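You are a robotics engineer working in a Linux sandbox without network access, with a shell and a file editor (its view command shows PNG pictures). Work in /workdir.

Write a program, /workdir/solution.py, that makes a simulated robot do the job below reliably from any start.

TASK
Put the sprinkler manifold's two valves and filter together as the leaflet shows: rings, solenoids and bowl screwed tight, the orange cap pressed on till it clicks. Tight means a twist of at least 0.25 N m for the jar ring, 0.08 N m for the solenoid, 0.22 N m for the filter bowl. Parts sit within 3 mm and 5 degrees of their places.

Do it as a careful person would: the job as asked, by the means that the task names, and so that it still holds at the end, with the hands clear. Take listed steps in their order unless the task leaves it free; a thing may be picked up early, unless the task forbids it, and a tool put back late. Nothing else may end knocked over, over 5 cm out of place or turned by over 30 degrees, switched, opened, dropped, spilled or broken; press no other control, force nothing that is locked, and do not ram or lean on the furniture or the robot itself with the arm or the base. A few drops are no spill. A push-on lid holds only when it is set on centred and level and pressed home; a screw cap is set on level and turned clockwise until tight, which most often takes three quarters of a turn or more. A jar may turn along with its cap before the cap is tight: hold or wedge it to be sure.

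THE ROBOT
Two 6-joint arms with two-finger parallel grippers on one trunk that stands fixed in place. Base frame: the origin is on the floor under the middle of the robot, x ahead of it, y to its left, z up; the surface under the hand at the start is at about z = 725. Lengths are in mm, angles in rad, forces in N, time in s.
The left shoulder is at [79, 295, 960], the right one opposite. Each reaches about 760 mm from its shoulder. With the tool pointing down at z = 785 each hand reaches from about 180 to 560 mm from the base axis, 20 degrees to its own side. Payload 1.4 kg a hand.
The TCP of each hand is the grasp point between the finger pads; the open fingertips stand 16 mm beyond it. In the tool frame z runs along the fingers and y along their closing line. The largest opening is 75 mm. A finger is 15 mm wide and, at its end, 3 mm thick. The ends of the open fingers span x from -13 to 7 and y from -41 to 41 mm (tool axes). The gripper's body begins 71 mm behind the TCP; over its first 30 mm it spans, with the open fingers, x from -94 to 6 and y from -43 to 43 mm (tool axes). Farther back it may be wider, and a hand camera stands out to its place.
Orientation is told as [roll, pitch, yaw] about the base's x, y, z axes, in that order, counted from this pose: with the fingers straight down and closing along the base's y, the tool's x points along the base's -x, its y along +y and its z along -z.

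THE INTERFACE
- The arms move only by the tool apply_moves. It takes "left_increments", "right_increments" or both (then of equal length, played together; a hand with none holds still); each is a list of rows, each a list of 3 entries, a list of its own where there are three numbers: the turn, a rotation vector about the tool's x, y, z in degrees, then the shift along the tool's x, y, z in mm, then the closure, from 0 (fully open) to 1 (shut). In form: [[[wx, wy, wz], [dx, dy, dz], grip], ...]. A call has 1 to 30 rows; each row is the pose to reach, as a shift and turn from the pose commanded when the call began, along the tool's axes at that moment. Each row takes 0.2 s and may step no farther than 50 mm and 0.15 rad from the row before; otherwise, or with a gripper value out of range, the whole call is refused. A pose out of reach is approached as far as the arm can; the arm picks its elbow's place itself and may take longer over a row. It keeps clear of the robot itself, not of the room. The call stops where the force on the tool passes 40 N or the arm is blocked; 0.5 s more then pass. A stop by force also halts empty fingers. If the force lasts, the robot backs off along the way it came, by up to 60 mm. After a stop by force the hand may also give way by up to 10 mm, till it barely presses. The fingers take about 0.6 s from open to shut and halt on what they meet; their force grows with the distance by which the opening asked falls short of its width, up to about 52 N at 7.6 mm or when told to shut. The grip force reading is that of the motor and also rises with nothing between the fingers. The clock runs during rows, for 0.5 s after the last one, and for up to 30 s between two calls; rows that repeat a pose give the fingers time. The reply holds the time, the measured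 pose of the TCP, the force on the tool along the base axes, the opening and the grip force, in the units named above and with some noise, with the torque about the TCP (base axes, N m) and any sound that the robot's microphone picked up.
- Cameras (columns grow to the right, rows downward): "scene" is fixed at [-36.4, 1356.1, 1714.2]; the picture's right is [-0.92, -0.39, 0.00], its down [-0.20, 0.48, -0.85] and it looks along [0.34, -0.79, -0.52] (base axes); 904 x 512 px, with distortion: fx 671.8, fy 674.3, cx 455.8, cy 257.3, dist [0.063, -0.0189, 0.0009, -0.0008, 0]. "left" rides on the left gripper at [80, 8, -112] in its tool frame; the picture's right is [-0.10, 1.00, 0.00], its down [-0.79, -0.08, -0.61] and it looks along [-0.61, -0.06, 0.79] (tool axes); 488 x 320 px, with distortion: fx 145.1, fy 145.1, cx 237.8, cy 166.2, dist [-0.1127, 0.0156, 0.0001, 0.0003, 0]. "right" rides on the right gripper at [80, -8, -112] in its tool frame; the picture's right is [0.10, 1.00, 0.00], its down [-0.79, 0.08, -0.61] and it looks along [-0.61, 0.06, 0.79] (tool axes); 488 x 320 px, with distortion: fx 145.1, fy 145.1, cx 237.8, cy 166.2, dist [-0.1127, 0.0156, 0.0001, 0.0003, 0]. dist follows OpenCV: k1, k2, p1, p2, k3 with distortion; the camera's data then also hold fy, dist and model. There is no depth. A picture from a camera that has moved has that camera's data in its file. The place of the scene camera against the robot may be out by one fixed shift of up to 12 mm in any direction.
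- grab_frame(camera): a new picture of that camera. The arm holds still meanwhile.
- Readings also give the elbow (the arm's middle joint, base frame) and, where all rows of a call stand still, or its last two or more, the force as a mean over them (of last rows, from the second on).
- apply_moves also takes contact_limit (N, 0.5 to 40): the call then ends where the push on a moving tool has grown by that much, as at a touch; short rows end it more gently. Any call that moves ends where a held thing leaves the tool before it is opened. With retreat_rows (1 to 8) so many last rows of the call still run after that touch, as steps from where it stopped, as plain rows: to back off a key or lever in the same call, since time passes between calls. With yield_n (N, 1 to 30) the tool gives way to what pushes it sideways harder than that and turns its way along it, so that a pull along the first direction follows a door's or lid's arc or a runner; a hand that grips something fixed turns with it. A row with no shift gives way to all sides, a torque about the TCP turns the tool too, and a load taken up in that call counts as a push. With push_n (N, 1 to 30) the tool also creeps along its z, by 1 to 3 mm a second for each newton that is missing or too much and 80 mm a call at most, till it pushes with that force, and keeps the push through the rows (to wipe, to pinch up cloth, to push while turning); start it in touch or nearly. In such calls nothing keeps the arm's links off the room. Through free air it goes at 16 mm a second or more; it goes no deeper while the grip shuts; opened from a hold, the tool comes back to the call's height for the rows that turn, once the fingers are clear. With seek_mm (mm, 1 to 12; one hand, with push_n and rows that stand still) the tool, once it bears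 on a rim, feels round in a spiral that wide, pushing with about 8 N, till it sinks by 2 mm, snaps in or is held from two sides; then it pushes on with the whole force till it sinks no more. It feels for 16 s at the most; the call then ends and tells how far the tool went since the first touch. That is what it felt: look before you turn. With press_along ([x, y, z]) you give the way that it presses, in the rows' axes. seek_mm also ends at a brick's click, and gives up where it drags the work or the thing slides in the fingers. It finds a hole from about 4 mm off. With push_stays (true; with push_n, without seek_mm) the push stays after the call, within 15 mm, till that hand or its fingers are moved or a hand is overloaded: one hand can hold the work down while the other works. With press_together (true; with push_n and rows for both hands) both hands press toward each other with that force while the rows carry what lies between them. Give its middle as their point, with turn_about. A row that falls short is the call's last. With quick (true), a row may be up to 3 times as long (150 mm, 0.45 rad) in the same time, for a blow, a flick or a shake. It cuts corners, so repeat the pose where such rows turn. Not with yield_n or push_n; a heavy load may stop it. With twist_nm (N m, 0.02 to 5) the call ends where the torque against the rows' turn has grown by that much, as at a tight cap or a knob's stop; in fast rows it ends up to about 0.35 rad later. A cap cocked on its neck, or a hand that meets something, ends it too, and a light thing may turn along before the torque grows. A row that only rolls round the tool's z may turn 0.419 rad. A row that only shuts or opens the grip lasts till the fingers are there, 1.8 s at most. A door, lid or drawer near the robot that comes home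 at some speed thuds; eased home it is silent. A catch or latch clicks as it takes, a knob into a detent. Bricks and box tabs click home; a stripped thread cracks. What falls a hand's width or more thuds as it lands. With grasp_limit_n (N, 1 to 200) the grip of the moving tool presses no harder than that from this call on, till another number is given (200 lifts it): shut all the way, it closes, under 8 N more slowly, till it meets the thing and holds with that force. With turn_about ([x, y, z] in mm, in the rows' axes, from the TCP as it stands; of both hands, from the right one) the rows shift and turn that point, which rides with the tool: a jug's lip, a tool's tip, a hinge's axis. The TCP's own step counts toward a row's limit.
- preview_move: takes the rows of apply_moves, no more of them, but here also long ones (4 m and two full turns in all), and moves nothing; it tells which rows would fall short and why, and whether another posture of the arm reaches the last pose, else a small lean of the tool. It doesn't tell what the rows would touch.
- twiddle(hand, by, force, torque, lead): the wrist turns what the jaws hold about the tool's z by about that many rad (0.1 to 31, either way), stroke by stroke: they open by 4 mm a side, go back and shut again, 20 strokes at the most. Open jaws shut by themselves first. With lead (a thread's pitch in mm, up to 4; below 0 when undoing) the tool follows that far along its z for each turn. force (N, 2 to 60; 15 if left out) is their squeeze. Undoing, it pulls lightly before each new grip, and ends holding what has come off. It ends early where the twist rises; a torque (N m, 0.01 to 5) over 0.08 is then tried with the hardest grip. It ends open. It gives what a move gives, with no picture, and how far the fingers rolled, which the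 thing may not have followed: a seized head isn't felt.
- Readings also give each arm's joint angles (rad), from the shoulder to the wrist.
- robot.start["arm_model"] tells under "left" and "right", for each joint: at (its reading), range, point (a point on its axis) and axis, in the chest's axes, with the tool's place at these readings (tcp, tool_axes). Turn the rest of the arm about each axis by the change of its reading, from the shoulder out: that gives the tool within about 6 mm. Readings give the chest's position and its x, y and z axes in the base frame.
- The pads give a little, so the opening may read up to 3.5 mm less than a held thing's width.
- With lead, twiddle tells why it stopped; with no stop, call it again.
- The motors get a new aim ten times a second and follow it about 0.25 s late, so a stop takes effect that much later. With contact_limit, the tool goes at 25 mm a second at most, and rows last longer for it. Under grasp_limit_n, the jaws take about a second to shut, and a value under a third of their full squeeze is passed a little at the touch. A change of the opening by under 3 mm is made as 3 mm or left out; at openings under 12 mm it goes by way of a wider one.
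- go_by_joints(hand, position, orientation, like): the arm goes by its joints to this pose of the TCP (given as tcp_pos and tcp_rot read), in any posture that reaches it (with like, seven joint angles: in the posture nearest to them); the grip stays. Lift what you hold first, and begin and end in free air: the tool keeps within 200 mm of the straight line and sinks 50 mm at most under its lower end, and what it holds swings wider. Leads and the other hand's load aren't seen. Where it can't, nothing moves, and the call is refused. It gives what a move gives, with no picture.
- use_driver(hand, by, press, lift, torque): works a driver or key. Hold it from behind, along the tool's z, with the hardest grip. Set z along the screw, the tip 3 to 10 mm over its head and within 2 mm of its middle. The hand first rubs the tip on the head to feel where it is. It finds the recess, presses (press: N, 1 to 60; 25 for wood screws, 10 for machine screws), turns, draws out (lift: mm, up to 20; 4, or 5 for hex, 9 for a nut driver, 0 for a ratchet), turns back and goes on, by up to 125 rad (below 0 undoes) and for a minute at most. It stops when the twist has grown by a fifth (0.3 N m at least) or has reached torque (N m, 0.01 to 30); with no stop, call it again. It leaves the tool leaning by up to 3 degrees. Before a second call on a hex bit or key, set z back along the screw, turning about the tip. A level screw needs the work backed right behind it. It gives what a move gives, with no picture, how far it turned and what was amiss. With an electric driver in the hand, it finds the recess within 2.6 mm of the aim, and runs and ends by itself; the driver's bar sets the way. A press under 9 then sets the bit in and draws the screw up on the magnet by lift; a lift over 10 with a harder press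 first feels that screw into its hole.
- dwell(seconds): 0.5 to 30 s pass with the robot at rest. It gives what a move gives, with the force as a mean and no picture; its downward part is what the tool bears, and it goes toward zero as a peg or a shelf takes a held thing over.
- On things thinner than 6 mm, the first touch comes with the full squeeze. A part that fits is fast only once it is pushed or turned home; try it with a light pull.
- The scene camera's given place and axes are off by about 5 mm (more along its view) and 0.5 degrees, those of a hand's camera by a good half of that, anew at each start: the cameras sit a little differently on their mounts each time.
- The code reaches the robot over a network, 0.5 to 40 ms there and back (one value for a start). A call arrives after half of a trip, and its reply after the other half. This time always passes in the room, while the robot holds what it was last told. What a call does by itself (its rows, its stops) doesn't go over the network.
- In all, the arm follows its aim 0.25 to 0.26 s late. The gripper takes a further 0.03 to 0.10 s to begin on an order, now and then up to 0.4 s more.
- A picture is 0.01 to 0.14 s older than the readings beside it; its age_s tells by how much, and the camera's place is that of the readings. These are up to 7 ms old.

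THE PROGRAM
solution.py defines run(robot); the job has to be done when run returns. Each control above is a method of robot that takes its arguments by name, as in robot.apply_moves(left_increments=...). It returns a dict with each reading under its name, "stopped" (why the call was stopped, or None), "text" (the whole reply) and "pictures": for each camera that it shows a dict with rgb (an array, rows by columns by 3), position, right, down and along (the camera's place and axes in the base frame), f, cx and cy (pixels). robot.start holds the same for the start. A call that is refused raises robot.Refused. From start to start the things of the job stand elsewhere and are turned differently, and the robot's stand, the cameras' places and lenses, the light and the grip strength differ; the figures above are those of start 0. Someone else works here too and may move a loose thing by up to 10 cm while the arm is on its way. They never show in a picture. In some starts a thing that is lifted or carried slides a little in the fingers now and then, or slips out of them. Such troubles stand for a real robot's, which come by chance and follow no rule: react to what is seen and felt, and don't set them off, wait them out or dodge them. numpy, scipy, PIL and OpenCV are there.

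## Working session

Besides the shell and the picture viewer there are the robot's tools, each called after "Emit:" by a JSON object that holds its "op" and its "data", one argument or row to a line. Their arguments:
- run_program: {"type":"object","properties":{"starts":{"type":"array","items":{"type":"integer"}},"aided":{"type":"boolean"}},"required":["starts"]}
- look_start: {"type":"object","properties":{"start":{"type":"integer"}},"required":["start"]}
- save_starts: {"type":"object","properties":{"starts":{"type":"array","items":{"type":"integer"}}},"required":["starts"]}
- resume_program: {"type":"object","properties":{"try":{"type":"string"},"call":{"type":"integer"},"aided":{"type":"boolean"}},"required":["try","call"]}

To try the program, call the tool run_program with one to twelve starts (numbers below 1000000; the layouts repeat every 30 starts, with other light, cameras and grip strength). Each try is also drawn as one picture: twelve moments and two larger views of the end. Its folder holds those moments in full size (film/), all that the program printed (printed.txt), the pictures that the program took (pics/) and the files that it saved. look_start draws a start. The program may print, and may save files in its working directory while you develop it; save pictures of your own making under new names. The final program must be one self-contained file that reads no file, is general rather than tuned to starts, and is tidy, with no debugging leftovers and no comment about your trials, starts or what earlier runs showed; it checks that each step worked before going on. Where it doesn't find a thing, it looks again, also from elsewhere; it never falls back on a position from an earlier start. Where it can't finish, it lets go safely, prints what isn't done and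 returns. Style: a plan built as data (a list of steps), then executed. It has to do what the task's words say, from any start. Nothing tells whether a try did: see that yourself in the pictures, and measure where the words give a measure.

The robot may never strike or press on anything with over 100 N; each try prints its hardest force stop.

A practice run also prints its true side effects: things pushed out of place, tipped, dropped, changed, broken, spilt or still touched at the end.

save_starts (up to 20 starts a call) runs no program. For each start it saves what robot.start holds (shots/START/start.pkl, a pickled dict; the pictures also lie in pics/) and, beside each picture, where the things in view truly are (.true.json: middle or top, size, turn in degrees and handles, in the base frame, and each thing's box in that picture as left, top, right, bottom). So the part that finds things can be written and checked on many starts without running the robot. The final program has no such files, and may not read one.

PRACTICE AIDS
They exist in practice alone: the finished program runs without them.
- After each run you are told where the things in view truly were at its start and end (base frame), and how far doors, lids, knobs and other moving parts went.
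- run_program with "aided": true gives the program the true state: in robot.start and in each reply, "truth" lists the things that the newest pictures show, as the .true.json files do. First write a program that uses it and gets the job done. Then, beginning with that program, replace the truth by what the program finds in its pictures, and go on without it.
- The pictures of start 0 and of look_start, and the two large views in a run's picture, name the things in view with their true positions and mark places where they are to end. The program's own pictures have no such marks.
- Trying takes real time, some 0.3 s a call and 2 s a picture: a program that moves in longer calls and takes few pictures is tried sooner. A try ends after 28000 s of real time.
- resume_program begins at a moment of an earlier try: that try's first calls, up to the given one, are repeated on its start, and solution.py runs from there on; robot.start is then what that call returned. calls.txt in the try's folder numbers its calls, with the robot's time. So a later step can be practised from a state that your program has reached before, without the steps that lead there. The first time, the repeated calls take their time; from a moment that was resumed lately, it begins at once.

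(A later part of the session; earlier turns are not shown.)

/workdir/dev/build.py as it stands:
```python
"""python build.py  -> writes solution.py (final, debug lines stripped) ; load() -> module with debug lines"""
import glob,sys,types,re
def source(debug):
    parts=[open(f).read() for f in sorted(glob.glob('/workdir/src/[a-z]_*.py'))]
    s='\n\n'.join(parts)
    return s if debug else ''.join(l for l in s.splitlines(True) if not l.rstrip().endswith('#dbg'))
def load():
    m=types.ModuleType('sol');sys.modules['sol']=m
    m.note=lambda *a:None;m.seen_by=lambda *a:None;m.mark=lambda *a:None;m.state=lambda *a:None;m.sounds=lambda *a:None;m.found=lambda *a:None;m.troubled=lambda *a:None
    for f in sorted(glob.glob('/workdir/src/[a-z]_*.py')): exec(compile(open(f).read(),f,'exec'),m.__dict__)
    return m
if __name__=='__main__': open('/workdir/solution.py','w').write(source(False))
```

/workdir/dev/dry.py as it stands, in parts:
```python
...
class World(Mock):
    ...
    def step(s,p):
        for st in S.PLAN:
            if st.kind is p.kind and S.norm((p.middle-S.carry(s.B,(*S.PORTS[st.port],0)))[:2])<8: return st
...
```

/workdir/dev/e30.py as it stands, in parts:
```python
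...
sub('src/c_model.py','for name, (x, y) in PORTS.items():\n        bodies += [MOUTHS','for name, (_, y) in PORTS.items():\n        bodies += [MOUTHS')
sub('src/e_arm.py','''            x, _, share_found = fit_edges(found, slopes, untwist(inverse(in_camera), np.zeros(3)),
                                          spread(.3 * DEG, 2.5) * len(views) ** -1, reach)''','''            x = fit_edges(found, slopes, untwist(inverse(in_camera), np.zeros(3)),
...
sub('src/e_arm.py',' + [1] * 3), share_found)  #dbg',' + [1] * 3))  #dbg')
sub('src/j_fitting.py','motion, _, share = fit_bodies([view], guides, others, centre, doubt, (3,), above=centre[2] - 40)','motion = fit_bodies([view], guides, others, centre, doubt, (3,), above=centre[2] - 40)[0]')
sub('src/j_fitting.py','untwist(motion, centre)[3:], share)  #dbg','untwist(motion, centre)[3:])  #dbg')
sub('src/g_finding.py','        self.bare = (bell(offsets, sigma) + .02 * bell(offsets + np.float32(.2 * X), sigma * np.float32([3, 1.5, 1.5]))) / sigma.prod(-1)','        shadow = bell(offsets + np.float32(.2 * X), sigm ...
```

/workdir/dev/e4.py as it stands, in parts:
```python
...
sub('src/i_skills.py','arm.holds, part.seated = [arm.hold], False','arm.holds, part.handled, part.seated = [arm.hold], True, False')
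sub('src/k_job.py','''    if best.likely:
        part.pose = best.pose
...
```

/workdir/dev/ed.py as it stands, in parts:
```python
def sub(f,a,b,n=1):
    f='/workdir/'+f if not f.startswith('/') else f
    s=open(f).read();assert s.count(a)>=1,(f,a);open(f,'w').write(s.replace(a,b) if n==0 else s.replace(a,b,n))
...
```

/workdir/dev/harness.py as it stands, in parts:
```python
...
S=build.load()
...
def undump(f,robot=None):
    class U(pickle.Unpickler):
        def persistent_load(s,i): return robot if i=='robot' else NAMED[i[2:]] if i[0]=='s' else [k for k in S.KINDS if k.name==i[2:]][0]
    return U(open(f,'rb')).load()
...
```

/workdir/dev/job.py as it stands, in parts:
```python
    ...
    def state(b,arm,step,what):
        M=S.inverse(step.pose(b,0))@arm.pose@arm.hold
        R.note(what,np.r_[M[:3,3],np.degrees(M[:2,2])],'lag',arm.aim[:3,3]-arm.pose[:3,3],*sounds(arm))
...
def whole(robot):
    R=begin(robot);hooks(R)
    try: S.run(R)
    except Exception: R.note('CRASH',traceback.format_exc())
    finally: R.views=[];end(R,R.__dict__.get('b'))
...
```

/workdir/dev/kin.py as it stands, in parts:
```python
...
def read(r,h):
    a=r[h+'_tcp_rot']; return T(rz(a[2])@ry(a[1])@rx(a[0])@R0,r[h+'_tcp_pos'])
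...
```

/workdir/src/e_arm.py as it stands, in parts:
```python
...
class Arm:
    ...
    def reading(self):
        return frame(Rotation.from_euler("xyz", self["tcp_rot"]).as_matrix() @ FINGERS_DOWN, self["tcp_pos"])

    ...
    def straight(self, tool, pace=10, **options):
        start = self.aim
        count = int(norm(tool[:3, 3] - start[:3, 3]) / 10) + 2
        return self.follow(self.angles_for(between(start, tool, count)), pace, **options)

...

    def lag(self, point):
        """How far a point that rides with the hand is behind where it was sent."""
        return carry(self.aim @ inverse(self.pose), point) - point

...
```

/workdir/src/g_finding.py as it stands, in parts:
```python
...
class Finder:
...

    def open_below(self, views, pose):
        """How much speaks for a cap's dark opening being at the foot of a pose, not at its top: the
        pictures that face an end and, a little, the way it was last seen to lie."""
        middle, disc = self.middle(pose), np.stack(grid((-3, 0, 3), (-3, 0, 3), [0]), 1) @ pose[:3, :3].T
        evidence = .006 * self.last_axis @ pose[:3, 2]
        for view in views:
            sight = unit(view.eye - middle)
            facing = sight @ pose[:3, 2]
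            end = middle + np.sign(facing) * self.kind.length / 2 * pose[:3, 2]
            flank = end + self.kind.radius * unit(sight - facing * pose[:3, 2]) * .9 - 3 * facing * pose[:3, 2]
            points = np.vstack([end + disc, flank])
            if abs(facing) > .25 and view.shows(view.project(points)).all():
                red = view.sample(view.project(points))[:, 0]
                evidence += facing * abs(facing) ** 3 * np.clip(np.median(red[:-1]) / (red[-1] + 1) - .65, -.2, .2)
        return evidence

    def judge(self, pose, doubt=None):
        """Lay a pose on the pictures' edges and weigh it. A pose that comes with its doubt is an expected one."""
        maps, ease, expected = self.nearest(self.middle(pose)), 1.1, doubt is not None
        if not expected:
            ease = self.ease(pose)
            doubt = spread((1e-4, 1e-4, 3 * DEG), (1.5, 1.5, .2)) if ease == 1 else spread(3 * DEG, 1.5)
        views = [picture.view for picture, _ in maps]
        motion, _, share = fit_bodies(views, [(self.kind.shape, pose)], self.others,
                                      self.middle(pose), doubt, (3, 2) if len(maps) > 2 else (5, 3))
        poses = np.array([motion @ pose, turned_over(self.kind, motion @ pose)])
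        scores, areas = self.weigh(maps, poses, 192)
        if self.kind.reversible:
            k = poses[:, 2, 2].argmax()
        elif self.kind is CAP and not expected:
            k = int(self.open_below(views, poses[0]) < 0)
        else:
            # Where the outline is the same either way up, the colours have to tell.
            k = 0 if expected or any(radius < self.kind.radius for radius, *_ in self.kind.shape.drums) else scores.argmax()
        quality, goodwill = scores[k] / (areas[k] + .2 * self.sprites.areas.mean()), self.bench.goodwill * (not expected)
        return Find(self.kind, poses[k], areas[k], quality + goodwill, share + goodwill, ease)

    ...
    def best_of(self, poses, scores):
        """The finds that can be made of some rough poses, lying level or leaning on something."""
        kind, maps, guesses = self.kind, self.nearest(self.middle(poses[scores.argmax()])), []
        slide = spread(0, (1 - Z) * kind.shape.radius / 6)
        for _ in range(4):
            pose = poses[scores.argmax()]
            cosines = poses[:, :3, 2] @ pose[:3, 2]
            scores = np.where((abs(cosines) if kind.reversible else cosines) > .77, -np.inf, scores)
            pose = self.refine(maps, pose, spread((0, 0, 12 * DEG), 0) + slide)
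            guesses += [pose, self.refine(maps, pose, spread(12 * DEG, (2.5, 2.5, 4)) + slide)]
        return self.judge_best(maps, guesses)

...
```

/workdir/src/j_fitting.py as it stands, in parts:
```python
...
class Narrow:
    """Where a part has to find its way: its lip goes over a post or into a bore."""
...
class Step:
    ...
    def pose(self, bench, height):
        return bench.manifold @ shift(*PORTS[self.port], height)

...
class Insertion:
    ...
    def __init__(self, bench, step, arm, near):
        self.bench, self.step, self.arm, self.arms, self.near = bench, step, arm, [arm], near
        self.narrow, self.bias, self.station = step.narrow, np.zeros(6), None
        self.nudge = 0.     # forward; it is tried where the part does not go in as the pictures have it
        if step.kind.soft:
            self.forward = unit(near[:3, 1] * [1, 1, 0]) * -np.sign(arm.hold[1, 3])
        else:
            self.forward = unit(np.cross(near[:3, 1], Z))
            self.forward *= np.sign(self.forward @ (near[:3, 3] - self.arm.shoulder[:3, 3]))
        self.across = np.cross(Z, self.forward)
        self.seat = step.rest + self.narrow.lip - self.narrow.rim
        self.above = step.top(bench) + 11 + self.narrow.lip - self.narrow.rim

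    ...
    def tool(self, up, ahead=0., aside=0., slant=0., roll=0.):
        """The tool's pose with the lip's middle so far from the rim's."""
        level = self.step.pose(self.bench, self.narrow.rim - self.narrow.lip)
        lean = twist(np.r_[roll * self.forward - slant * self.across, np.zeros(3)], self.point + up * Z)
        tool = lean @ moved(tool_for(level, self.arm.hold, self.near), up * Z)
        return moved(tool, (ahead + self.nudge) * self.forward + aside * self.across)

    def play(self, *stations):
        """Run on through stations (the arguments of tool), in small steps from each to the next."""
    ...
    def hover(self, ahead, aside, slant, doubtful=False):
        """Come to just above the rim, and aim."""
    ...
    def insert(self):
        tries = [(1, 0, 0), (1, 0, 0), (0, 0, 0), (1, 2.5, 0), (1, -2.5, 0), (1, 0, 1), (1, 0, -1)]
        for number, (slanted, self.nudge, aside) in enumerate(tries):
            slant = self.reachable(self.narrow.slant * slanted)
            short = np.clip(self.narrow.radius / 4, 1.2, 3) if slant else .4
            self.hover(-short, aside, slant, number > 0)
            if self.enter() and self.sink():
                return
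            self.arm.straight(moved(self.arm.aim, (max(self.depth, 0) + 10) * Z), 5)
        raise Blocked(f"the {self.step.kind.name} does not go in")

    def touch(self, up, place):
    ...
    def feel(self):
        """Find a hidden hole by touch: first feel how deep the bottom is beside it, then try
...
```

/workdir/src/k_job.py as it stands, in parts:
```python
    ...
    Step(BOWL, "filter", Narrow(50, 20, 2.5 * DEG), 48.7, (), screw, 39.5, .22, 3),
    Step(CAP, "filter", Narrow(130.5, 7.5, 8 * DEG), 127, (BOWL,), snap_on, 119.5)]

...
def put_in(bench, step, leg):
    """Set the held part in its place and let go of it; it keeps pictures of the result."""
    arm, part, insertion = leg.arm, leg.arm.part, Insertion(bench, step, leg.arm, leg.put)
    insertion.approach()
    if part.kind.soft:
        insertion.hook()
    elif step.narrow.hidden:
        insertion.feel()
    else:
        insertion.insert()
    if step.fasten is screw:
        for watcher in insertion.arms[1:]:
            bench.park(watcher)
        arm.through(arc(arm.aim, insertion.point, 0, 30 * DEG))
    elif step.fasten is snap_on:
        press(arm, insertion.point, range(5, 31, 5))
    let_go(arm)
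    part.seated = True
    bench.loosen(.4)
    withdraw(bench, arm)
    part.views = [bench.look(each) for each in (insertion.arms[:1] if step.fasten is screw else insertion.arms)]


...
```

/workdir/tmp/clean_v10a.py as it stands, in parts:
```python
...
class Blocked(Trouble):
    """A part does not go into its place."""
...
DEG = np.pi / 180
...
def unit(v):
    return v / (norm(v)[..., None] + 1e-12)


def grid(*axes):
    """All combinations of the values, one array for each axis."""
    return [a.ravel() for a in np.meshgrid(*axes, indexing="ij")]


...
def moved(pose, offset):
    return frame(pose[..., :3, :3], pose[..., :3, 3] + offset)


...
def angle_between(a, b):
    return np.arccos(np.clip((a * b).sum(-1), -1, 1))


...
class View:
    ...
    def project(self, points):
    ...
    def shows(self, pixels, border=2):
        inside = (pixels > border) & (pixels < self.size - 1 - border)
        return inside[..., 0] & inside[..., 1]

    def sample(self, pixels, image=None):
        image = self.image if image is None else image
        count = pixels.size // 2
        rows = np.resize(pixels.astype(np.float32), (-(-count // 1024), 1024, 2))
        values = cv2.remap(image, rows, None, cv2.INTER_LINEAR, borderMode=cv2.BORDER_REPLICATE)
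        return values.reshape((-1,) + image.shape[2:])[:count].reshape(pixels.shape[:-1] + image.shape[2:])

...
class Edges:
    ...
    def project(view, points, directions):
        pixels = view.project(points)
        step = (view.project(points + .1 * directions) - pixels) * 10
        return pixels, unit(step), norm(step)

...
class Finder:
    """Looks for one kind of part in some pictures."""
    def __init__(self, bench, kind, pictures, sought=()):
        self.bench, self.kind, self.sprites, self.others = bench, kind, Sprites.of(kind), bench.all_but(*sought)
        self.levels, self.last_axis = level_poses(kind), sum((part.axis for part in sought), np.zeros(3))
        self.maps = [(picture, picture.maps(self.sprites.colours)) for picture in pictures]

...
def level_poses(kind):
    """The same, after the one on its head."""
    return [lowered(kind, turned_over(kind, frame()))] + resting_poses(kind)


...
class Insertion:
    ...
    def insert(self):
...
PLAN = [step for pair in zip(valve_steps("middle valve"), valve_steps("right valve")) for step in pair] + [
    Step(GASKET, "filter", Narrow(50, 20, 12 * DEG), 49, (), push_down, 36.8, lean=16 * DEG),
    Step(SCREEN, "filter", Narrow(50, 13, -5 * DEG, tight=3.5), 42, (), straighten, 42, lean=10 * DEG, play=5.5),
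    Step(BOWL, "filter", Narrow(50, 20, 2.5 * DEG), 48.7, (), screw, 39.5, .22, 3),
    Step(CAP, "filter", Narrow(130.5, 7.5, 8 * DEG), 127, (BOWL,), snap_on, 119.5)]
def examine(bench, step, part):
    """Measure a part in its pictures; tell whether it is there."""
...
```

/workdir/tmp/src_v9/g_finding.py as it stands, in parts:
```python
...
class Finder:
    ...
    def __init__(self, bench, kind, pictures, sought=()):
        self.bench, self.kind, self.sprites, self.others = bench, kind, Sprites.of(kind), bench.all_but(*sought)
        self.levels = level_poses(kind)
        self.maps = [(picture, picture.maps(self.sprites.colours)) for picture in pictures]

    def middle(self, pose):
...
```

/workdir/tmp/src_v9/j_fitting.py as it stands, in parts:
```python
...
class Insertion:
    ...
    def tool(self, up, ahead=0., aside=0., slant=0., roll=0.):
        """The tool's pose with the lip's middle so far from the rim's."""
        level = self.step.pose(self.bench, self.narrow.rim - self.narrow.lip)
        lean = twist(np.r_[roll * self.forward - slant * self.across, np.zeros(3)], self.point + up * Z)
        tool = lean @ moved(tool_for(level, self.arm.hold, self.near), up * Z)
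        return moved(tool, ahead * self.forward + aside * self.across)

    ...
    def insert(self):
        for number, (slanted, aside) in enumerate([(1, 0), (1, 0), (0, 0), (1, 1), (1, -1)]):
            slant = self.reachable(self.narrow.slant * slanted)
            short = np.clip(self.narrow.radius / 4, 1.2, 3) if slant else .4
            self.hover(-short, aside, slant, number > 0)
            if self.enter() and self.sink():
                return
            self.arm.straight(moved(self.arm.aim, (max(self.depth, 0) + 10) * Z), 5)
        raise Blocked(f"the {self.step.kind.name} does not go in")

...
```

```bash
cd /workdir/dev; cat > p1.py <<'EOF'
from ed import *
s=open('/workdir/src/g_finding.py').read()
a=s.index('    def open_below');b=s.index('    def judge(self')
sub('src/g_finding.py',s[a:b],'''    def open_below(self, views, pose):
        """How much speaks for a cap's opening being at the foot of a pose, not at its top: an open end
        is darker in the middle than at its rim. Failing that, the cap lies as it was last seen to."""
        middle, axis = self.middle(pose), pose[:3, 2]
        spots = np.vstack([(-10, 0), (10, 0), np.stack(grid((-3, 0, 3), (-2, 0, 2)), 1)])
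        evidence = .001 * self.last_axis @ axis
        for view in views:
            sight = unit(view.eye - middle)
            facing, aside = sight @ axis, unit(np.cross(axis, sight))
            end = middle + np.sign(facing) * self.kind.length / 2 * axis
            pixels = view.project(end + spots @ [aside, np.cross(aside, axis)])
            if abs(facing) > .22 and view.shows(pixels).all():
                red = view.sample(pixels)[:, 0]
                evidence += facing * abs(facing) * np.clip(np.median(red[2:]) / (red[:2].mean() + 1) - .9, -.15, .15)
        return evidence

''')
J='src/j_fitting.py'
sub(J,"        self.nudge = 0.     # forward; it is tried where the part does not go in as the pictures have it\n","")
sub(J,"(ahead + self.nudge) * self.forward","ahead * self.forward")
sub(J,'''        tries = [(1, 0, 0), (1, 0, 0), (0, 0, 0), (1, 2.5, 0), (1, -2.5, 0), (1, 0, 1), (1, 0, -1)]
        for number, (slanted, self.nudge, aside) in enumerate(tries):
''','''        for number, (slanted, aside) in enumerate([(1, 0), (1, 0), (0, 0), (1, 1), (1, -1)]):
''')
sub(J,'''            self.arm.straight(moved(self.arm.aim, (max(self.depth, 0) + 10) * Z), 5)
        raise Blocked(f"the {self.step.kind.name} does not go in")
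''','''            self.back_off()
        raise Blocked(f"the {self.step.kind.name} does not go in")

    def seek(self):
        """A push-on cap is held level and felt onto its spigot."""
        for number in range(4):
            self.hover(0, 0, 0)
            self.play((1,))
            self.arm.seek(5)
            state(self.bench, self.arm, self.step, "sought")  #dbg
            if self.depth > 2.5:
                return
            self.back_off()
        raise Blocked(f"the {self.step.kind.name} does not go on")

    def back_off(self):
        self.arm.straight(moved(self.arm.aim, (max(self.depth, 0) + 10) * Z), 5)
''')
sub(J,"        for number in range(4):\n            self.hover(0, 0, 0)","        for _ in range(4):\n            self.hover(0, 0, 0)")
sub('src/e_arm.py','''    def lag(self, point):''','''    def seek(self, width):
        """Bear down lightly and feel round in a spiral till the held thing sinks."""
        self.play(np.array([self.command] * 2), push_n=6, seek_mm=width, press_along=(-self.reading[2, :3]).tolist())
        self.command, self.adrift = self.reading, True

    def lag(self, point):''')
K='src/k_job.py'
sub(K,"Narrow(130.5, 7.5, 8 * DEG)","Narrow(130.5, 7.5)")
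sub(K,'''        insertion.feel()
    else:''','''        insertion.feel()
    elif step.fasten is snap_on:
        insertion.seek()
    else:''')
EOF
PYTHONPATH=. python p1.py; cat ed.py; grep -n "CAP" ../src/c_model.py; ls; cat harness.py
```

```text
def sub(f,a,b,n=1):
    f='/workdir/'+f if not f.startswith('/') else f
    s=open(f).read();assert s.count(a)>=1,(f,a);open(f,'w').write(s.replace(a,b) if n==0 else s.replace(a,b,n))
def cut(f,a,b,new=''):
    p=f'/workdir/src/{f}.py';s=open(p).read();i=s.index(a);j=s.index(b,i) if b else len(s);open(p,'w').write(s[:i]+new+s[j:])
111:CAP = Kind("orange cap", 1, Lathe([
114:KINDS = [RING, DIAPHRAGM, CAP, GASKET, BONNET, BOWL, SOLENOID, SCREEN, SPRING, PLUNGER]     # the plainest first
__pycache__
ba.py
build.py
cases.py
dry.py
e1.py
e2.py
e23.py
e3.py
e30.py
e31.py
e4.py
ed.py
exp.py
gs.sh
gx.py
harness.py
job.py
kin.py
leaf.py
lint.py
mock.py
model.py
p1.py
pack.py
q.py
raw.py
rig.py
sv.py
t1.py
t10.py
t11.py
t12.py
t13.py
t14.py
t15.py
t16.py
t17.py
t18.py
t19.py
t2.py
t20.py
t21.py
t22.py
t23.py
t24.py
t25.py
t26.py
t3.py
t30.py
t31.py
t32.py
t33.py
t34.py
t35.py
t4.py
t40.py
t41.py
t42.py
t43.py
t44.py
t45.py
t46.py
t47.py
t48.py
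t49.py
t5.py
t50.py
t51.py
t52.py
t53.py
t54.py
t55.py
t6.py
t60.py
t61.py
t62.py
t63.py
t64.py
t65.py
t66.py
t67.py
t68.py
t69.py
t7.py
t70.py
t71.py
t72.py
t8.py
t80.py
t81.py
t82.py
t83.py
t84.py
t85.py
t86.py
t87.py
t88.py
t89.py
t9.py
t90.py
t91.py
t92.py
t93.py
t94.py
t95.py
t96.py
t97.py
tr.py
tt.py
tv.py
util.py
vis.py
import sys,os,time,pickle,traceback,io,json
os.environ.setdefault('OMP_NUM_THREADS','1')
import numpy as np,cv2
import build
np.set_printoptions(precision=2,suppress=True,linewidth=220)
S=build.load()
class Logged:
    """wraps the robot: counts calls, keeps readings and truth"""
    def __init__(s,robot,n=0):
        s.r=robot;s.start=robot.start;s.Refused=robot.Refused;s.n=n;s.log=[];s.truth=robot.start.get('truth');s.wall=0
    def __getattr__(s,name):
        if name.startswith('__'): raise AttributeError(name)
        f=getattr(s.r,name)
        def call(**k):
            s.n+=1;t=time.time();r=f(**k);s.wall+=time.time()-t
            if r.get('truth'): s.truth=r['truth']
            s.log.append(dict({a:b for a,b in r.items() if a!='pictures'},n=s.n,call=name,args=k));s.lastpic=r.get('pictures') or getattr(s,'lastpic',None)
            return r
        return call
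class P(pickle.Pickler):
    def persistent_id(s,o):
        if isinstance(o,Logged): return 'robot'
        if isinstance(o,S.Kind): return 'k:'+o.name
        if isinstance(o,(S.Lathe,S.Box)) and id(o) in SHAPES: return 's:'+SHAPES[id(o)]
    def reducer_override(s,o):
        if isinstance(o,S.View):
            d=dict(o.__dict__,colours=None);d['image']=cv2.imencode('.png',np.clip(o.image*.8+.5,0,255).astype(np.uint8))[1]
            return mkview,(d,)
        return NotImplemented
def mkview(d):
    v=S.View.__new__(S.View);v.__dict__.update(d);v.image=cv2.imdecode(d['image'],-1).astype(np.float32)/.8;return v
def named():
    d={'k'+k.name:k.shape for k in S.KINDS};d['link']=S.LINK
    d.update({f'f{i}':x for i,x in enumerate(S.FINGER_SHAPES)});d.update({f'p{i}':x[0] for i,x in enumerate(S.PALM)});return d
NAMED=named();SHAPES={id(v):k for k,v in NAMED.items()}
def dump(o,f): P(open(f,'wb')).dump(o)
def undump(f,robot=None):
    class U(pickle.Unpickler):
        def persistent_load(s,i): return robot if i=='robot' else NAMED[i[2:]] if i[0]=='s' else [k for k in S.KINDS if k.name==i[2:]][0]
    return U(open(f,'rb')).load()
def gam(im,g=.7): return (255*(np.clip(im,0,255)/255.)**g).astype(np.uint8)
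def closeup(v,c,half,px=300,bodies=(),others=None):
    o=v.eye;z=S.unit(np.array(c)-o);x=S.unit(np.cross(z,S.Z+1e-3));y=np.cross(z,x);d=S.norm(c-o)
    g=(np.arange(px)-px/2+.5)*half*2/px;Xs=c+g[None,:,None]*x+g[:,None,None]*y
    im=gam(cv2.remap(v.image,v.project(Xs).astype(np.float32),None,cv2.INTER_CUBIC))
    for k,(sh,M) in enumerate(bodies):
        Pn=S.carry(M,sh.outline(S.carry(S.inverse(M),o))[0]);vis=S.cast(list(bodies),o,S.unit(Pn-o))[0]>S.norm(Pn-o)-1
        q=Pn[vis]-o;u=np.c_[q@x,q@y]/(q@z)[:,None]*d*px/2/half+px/2-.5
        for a in u[(abs(u)<2000).all(1)]: cv2.circle(im,tuple(np.round(a*16).astype(int)),10,[(0,255,0),(255,0,255),(0,255,255)][min(k,2)],-1,cv2.LINE_AA,4)
    return im
def overlay(v,bodies,s=2):
    im=cv2.resize(gam(v.image),None,fx=s,fy=s,interpolation=cv2.INTER_CUBIC)
    for sh,M in bodies:
        Pn=S.carry(M,sh.outline(S.carry(S.inverse(M),v.eye))[0]);vis=S.cast(list(bodies),v.eye,S.unit(Pn-v.eye))[0]>S.norm(Pn-v.eye)-1
        u=v.project(Pn[vis])
        for a in u[v.shows(u)]: cv2.circle(im,tuple(np.round(((a+.5)*s-.5)*16).astype(int)),9,(0,255,0),-1,cv2.LINE_AA,4)
    return np.ascontiguousarray(im[::-1,::-1])
def sheet(ims,cols,name,labels=None):
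    ims=[np.ascontiguousarray(i).copy() for i in ims]
    if labels is not None:
        for i,l in zip(ims,labels): cv2.putText(i,str(l),(3,14),0,.45,(255,255,255),3);cv2.putText(i,str(l),(3,14),0,.45,(200,0,0),1)
    while len(ims)%cols: ims.append(ims[0]*0)
    cv2.imwrite(name if '/' in name or name.endswith('g') else f'/workdir/tmp/{name}.png',np.vstack([np.hstack(ims[k:k+cols]) for k in range(0,len(ims),cols)])[...,::-1])
TW=np.array([57.3]*3+[1]*3)
def begin(robot,n=0):
    R=Logged(robot,n);out=open('trace.txt','w');t0=time.time();R.views=[]
    def note(*a): print(R.n,*[np.round(x,2) if isinstance(x,(float,np.ndarray,np.floating)) else x for x in a],file=out,flush=True)
    def seen_by(b,arm,v,L):
        v.n=R.n;v.hand=arm.hand;R.views.append(dict(n=R.n,hand=arm.hand,angles=arm.readings,pose=v.pose,hands=list(v.hands),gain=v.image[::40,::40].mean((0,1)),trusted=v.trusted,manifold=b.manifold))
        note('look',arm.hand,'share',L['share'],'fits',len(L['fits']),'step',S.untwist(v.pose@S.inverse(L['expected']),L['arm'].pose[:3,3])*TW,'man',S.untwist(b.manifold@S.inverse(b.board),b.board[:3,3])[2:5]*TW[2:5])
    S.note=note;S.seen_by=seen_by;R.note=note;R.t0=t0
    return R
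def end(R,b=None):
    R.note('wall',round(time.time()-R.t0),'robot',round(R.wall),'cpu',round(time.process_time()))
    dump(dict(bench=b,views=R.views,log=R.log),'end.pkl')
def truth_of(i):
    T={}
    for c in ['scene','left','right']:
        for t in json.load(open(f'/workdir/shots/{i%30}/pics/000_{c}.true.json'))['things']:
            if 'size' in t: T[(t['name'],tuple(t['centre']))]=t
    return list(T.values())
KIND={k.name:k for k in S.KINDS};KIND['flush cap']=S.CAP
def true_pose(t):
    """truth gives no heading for the axis of a lying part: yaw is that of its x or y axis"""
    k=KIND[t['name']];c=np.array(t['centre'],float);h=np.radians(t['yaw']);tl=np.radians(t['tilt'])
    L=54 if k is S.SOLENOID else k.length
    return [S.frame(S.turn(S.Z,h+d)@S.turn(S.Y,tl),c)@S.shift(z=-L/2) for d in (np.arange(24)*np.pi/12 if 3<t['tilt']<177 else [0])]
def seed_parts(b,views,truth):
    T={(t['name'],tuple(t['centre'])):t for t in truth if 'size' in t and t['name'] in KIND}
    g=[t for t in T.values() if t['name']=='gasket'][0]['centre'];b.W=b.board@S.inverse(S.shift(g[0]+8,g[1]+212,737))
    for t in T.values():
        k=KIND[t['name']];c=S.carry(b.W,t['centre']);V=sorted([v for v in views if v.shows(v.project(c),8)],key=lambda v:S.norm(v.eye-c))[:5];best=[]
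        for M in true_pose(t):
            M=b.W@M
            if views:
                m,_,sh=S.fit_bodies(V,[(k.shape,M)],b.all_but(),c,S.spread(.03 if t['tilt']%180 else 1e-4,(.7,.7,.3)),(3,));best.append((sh,m@M))
            else: best.append((np.random.rand(),M))
        b.parts.append(S.Part(k,max(best,key=lambda a:a[0])[1],views=V))
    b.surveyed=True
```

```bash
cd /workdir/dev; cat > t98.py <<'EOF'
from harness import *
import glob
bad=0;n=0
for f in sorted(glob.glob('../runs/030_*/cases/*examine.pkl')+glob.glob('../runs/030_*/cases/*reach.pkl')):
    if int(f.split('/')[-1][:4])<150: continue
    try: c=undump(f)
    except Exception: continue
    if c['part'].kind.name!='orange cap' or not c['truth']: continue
    F=S.Finder.__new__(S.Finder);F.kind=S.CAP;F.last_axis=np.zeros(3)
    p=c['best'];e=F.open_below(c['views'],p)
    t=np.degrees(S.angle_between(p[:3,2],S.Z));T=c['truth']['tilt']
    t2=t if e>=0 else 180-t
    n+=1;print(f[8:22],f.split('/')[-1][:12],'est',round(t),'true',T,'ev %.3f'%e,'WRONG' if abs(t2-T)>60 else '')
EOF
python t98.py
```

```text
030_start10/ca 0228_examine est 180 true 180 ev 0.135 
030_start10/ca 0232_reach.p est 180 true 180 ev 0.013 
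030_start10/ca 0249_examine est 88 true 90 ev 0.035 
030_start10/ca 0252_reach.p est 89 true 90 ev 0.000 
030_start10/ca 0284_examine est 1 true 0 ev 0.051 
030_start100/c 0225_examine est 180 true 180 ev 0.158 
030_start100/c 0229_reach.p est 180 true 180 ev 0.015 
030_start100/c 0258_examine est 90 true 90 ev 0.073 
030_start100/c 0261_reach.p est 90 true 90 ev 0.000 
030_start100/c 0304_examine est 1 true 0 ev 0.059 
030_start104/c 0229_examine est 180 true 180 ev 0.152 
030_start104/c 0233_reach.p est 180 true 180 ev 0.012 
030_start104/c 0246_examine est 178 true 180 ev 0.130 
030_start104/c 0250_reach.p est 176 true 180 ev 0.008 
030_start104/c 0268_examine est 90 true 90 ev 0.032 
030_start104/c 0271_reach.p est 90 true 90 ev 0.000 
030_start104/c 0369_examine est 90 true 90 ev 0.051 
030_start104/c 0372_reach.p est 90 true 90 ev 0.012 
030_start104/c 0424_examine est 2 true 0 ev 0.052 
030_start110/c 0267_examine est 0 true 0 ev 0.118 
030_start110/c 0271_reach.p est 0 true 0 ev 0.030 
030_start110/c 0310_examine est 2 true 0 ev -0.024 WRONG
030_start120/c 0241_examine est 0 true 0 ev 0.142 
030_start120/c 0246_reach.p est 0 true 0 ev 0.011 
030_start120/c 0276_examine est 0 true 0 ev 0.022 
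030_start134/c 0227_examine est 180 true 180 ev 0.157 
030_start134/c 0231_reach.p est 180 true 180 ev 0.014 
030_start134/c 0248_examine est 90 true 88 ev 0.048 
030_start134/c 0251_reach.p est 90 true 88 ev 0.000 
030_start134/c 0281_examine est 2 true 0 ev -0.029 WRONG
030_start14/ca 0234_examine est 180 true 180 ev 0.152 
030_start14/ca 0239_reach.p est 180 true 180 ev 0.013 
030_start14/ca 0256_examine est 90 true 90 ev 0.048 
030_start14/ca 0259_reach.p est 90 true 90 ev 0.000 
030_start14/ca 0292_examine est 2 true 0 ev -0.051 WRONG
030_start143/c 0236_examine est 90 true 90 ev 0.095 
030_start143/c 0239_reach.p est 90 true 90 ev 0.107 
030_start143/c 0298_examine est 2 true 0 ev 0.125 
030_start3/cas 0235_examine est 180 true 180 ev 0.151 
030_start3/cas 0238_reach.p est 180 true 180 ev 0.013 
030_start3/cas 0254_examine est 86 true 90 ev 0.032 
030_start3/cas 0257_reach.p est 86 true 90 ev 0.000 
030_start3/cas 0308_examine est 2 true 0 ev 0.035 
030_start5/cas 0312_examine est 0 true 0 ev 0.101 
030_start5/cas 0316_reach.p est 0 true 0 ev 0.022 
030_start5/cas 0348_examine est 1 true 0 ev 0.039 
030_start53/ca 0257_examine est 90 true 90 ev 0.112 
030_start53/ca 0260_reach.p est 90 true 90 ev 0.114 
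030_start53/ca 0308_examine est 1 true 0 ev 0.186 
030_start7/cas 0234_examine est 90 true 90 ev -0.031 
030_start7/cas 0237_reach.p est 90 true 90 ev 0.000 
030_start7/cas 0336_examine est 90 true 90 ev -0.020 
030_start7/cas 0339_reach.p est 90 true 90 ev -0.018 
030_start7/cas 0432_examine est 180 true 180 ev 0.177 
030_start7/cas 0435_reach.p est 180 true 180 ev 0.020 
030_start7/cas 0450_examine est 90 true 90 ev 0.045 
030_start7/cas 0453_reach.p est 90 true 90 ev 0.000 
030_start7/cas 0555_examine est 90 true 90 ev 0.043 
030_start7/cas 0558_reach.p est 90 true 90 ev 0.017 
030_start7/cas 0618_examine est 2 true 0 ev 0.033 
```

```bash
cd /workdir/dev; cat > p2.py <<'EOF'
from ed import *
G='src/g_finding.py'
sub(G,"        self.levels, self.last_axis = level_poses(kind), sum((part.axis for part in sought), np.zeros(3))\n",
"        self.levels = level_poses(kind)\n        self.last_axis = sum(((.3 if part.seated else .001) * part.axis for part in sought), np.zeros(3))\n")
sub(G,"evidence = .001 * self.last_axis @ axis","evidence = self.last_axis @ axis")
EOF
PYTHONPATH=. python p2.py; python build.py; python lint.py; cp ../solution.py ../tmp/clean_v10a.py
cat > ../solution.py <<'EOF'
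import sys; sys.path.insert(0,'/workdir/dev')
import job
def run(robot):
    job.S.PLAN[:]=job.S.PLAN[14:]
    job.whole(robot)
EOF
grep -n "PLAN\[" ../src/*.py
```

```text
UNDEFINED self in top
UNDEFINED bench in top
UNDEFINED part in top
unused global run
unused local snap_on 2289 {'step'}
unused local outline 227 {'eye'}
unused attrs []
long lines 0 131
../src/k_job.py:195:    earlier = [other for other in PLAN[:PLAN.index(step)] if other.port == step.port][-1:]
```

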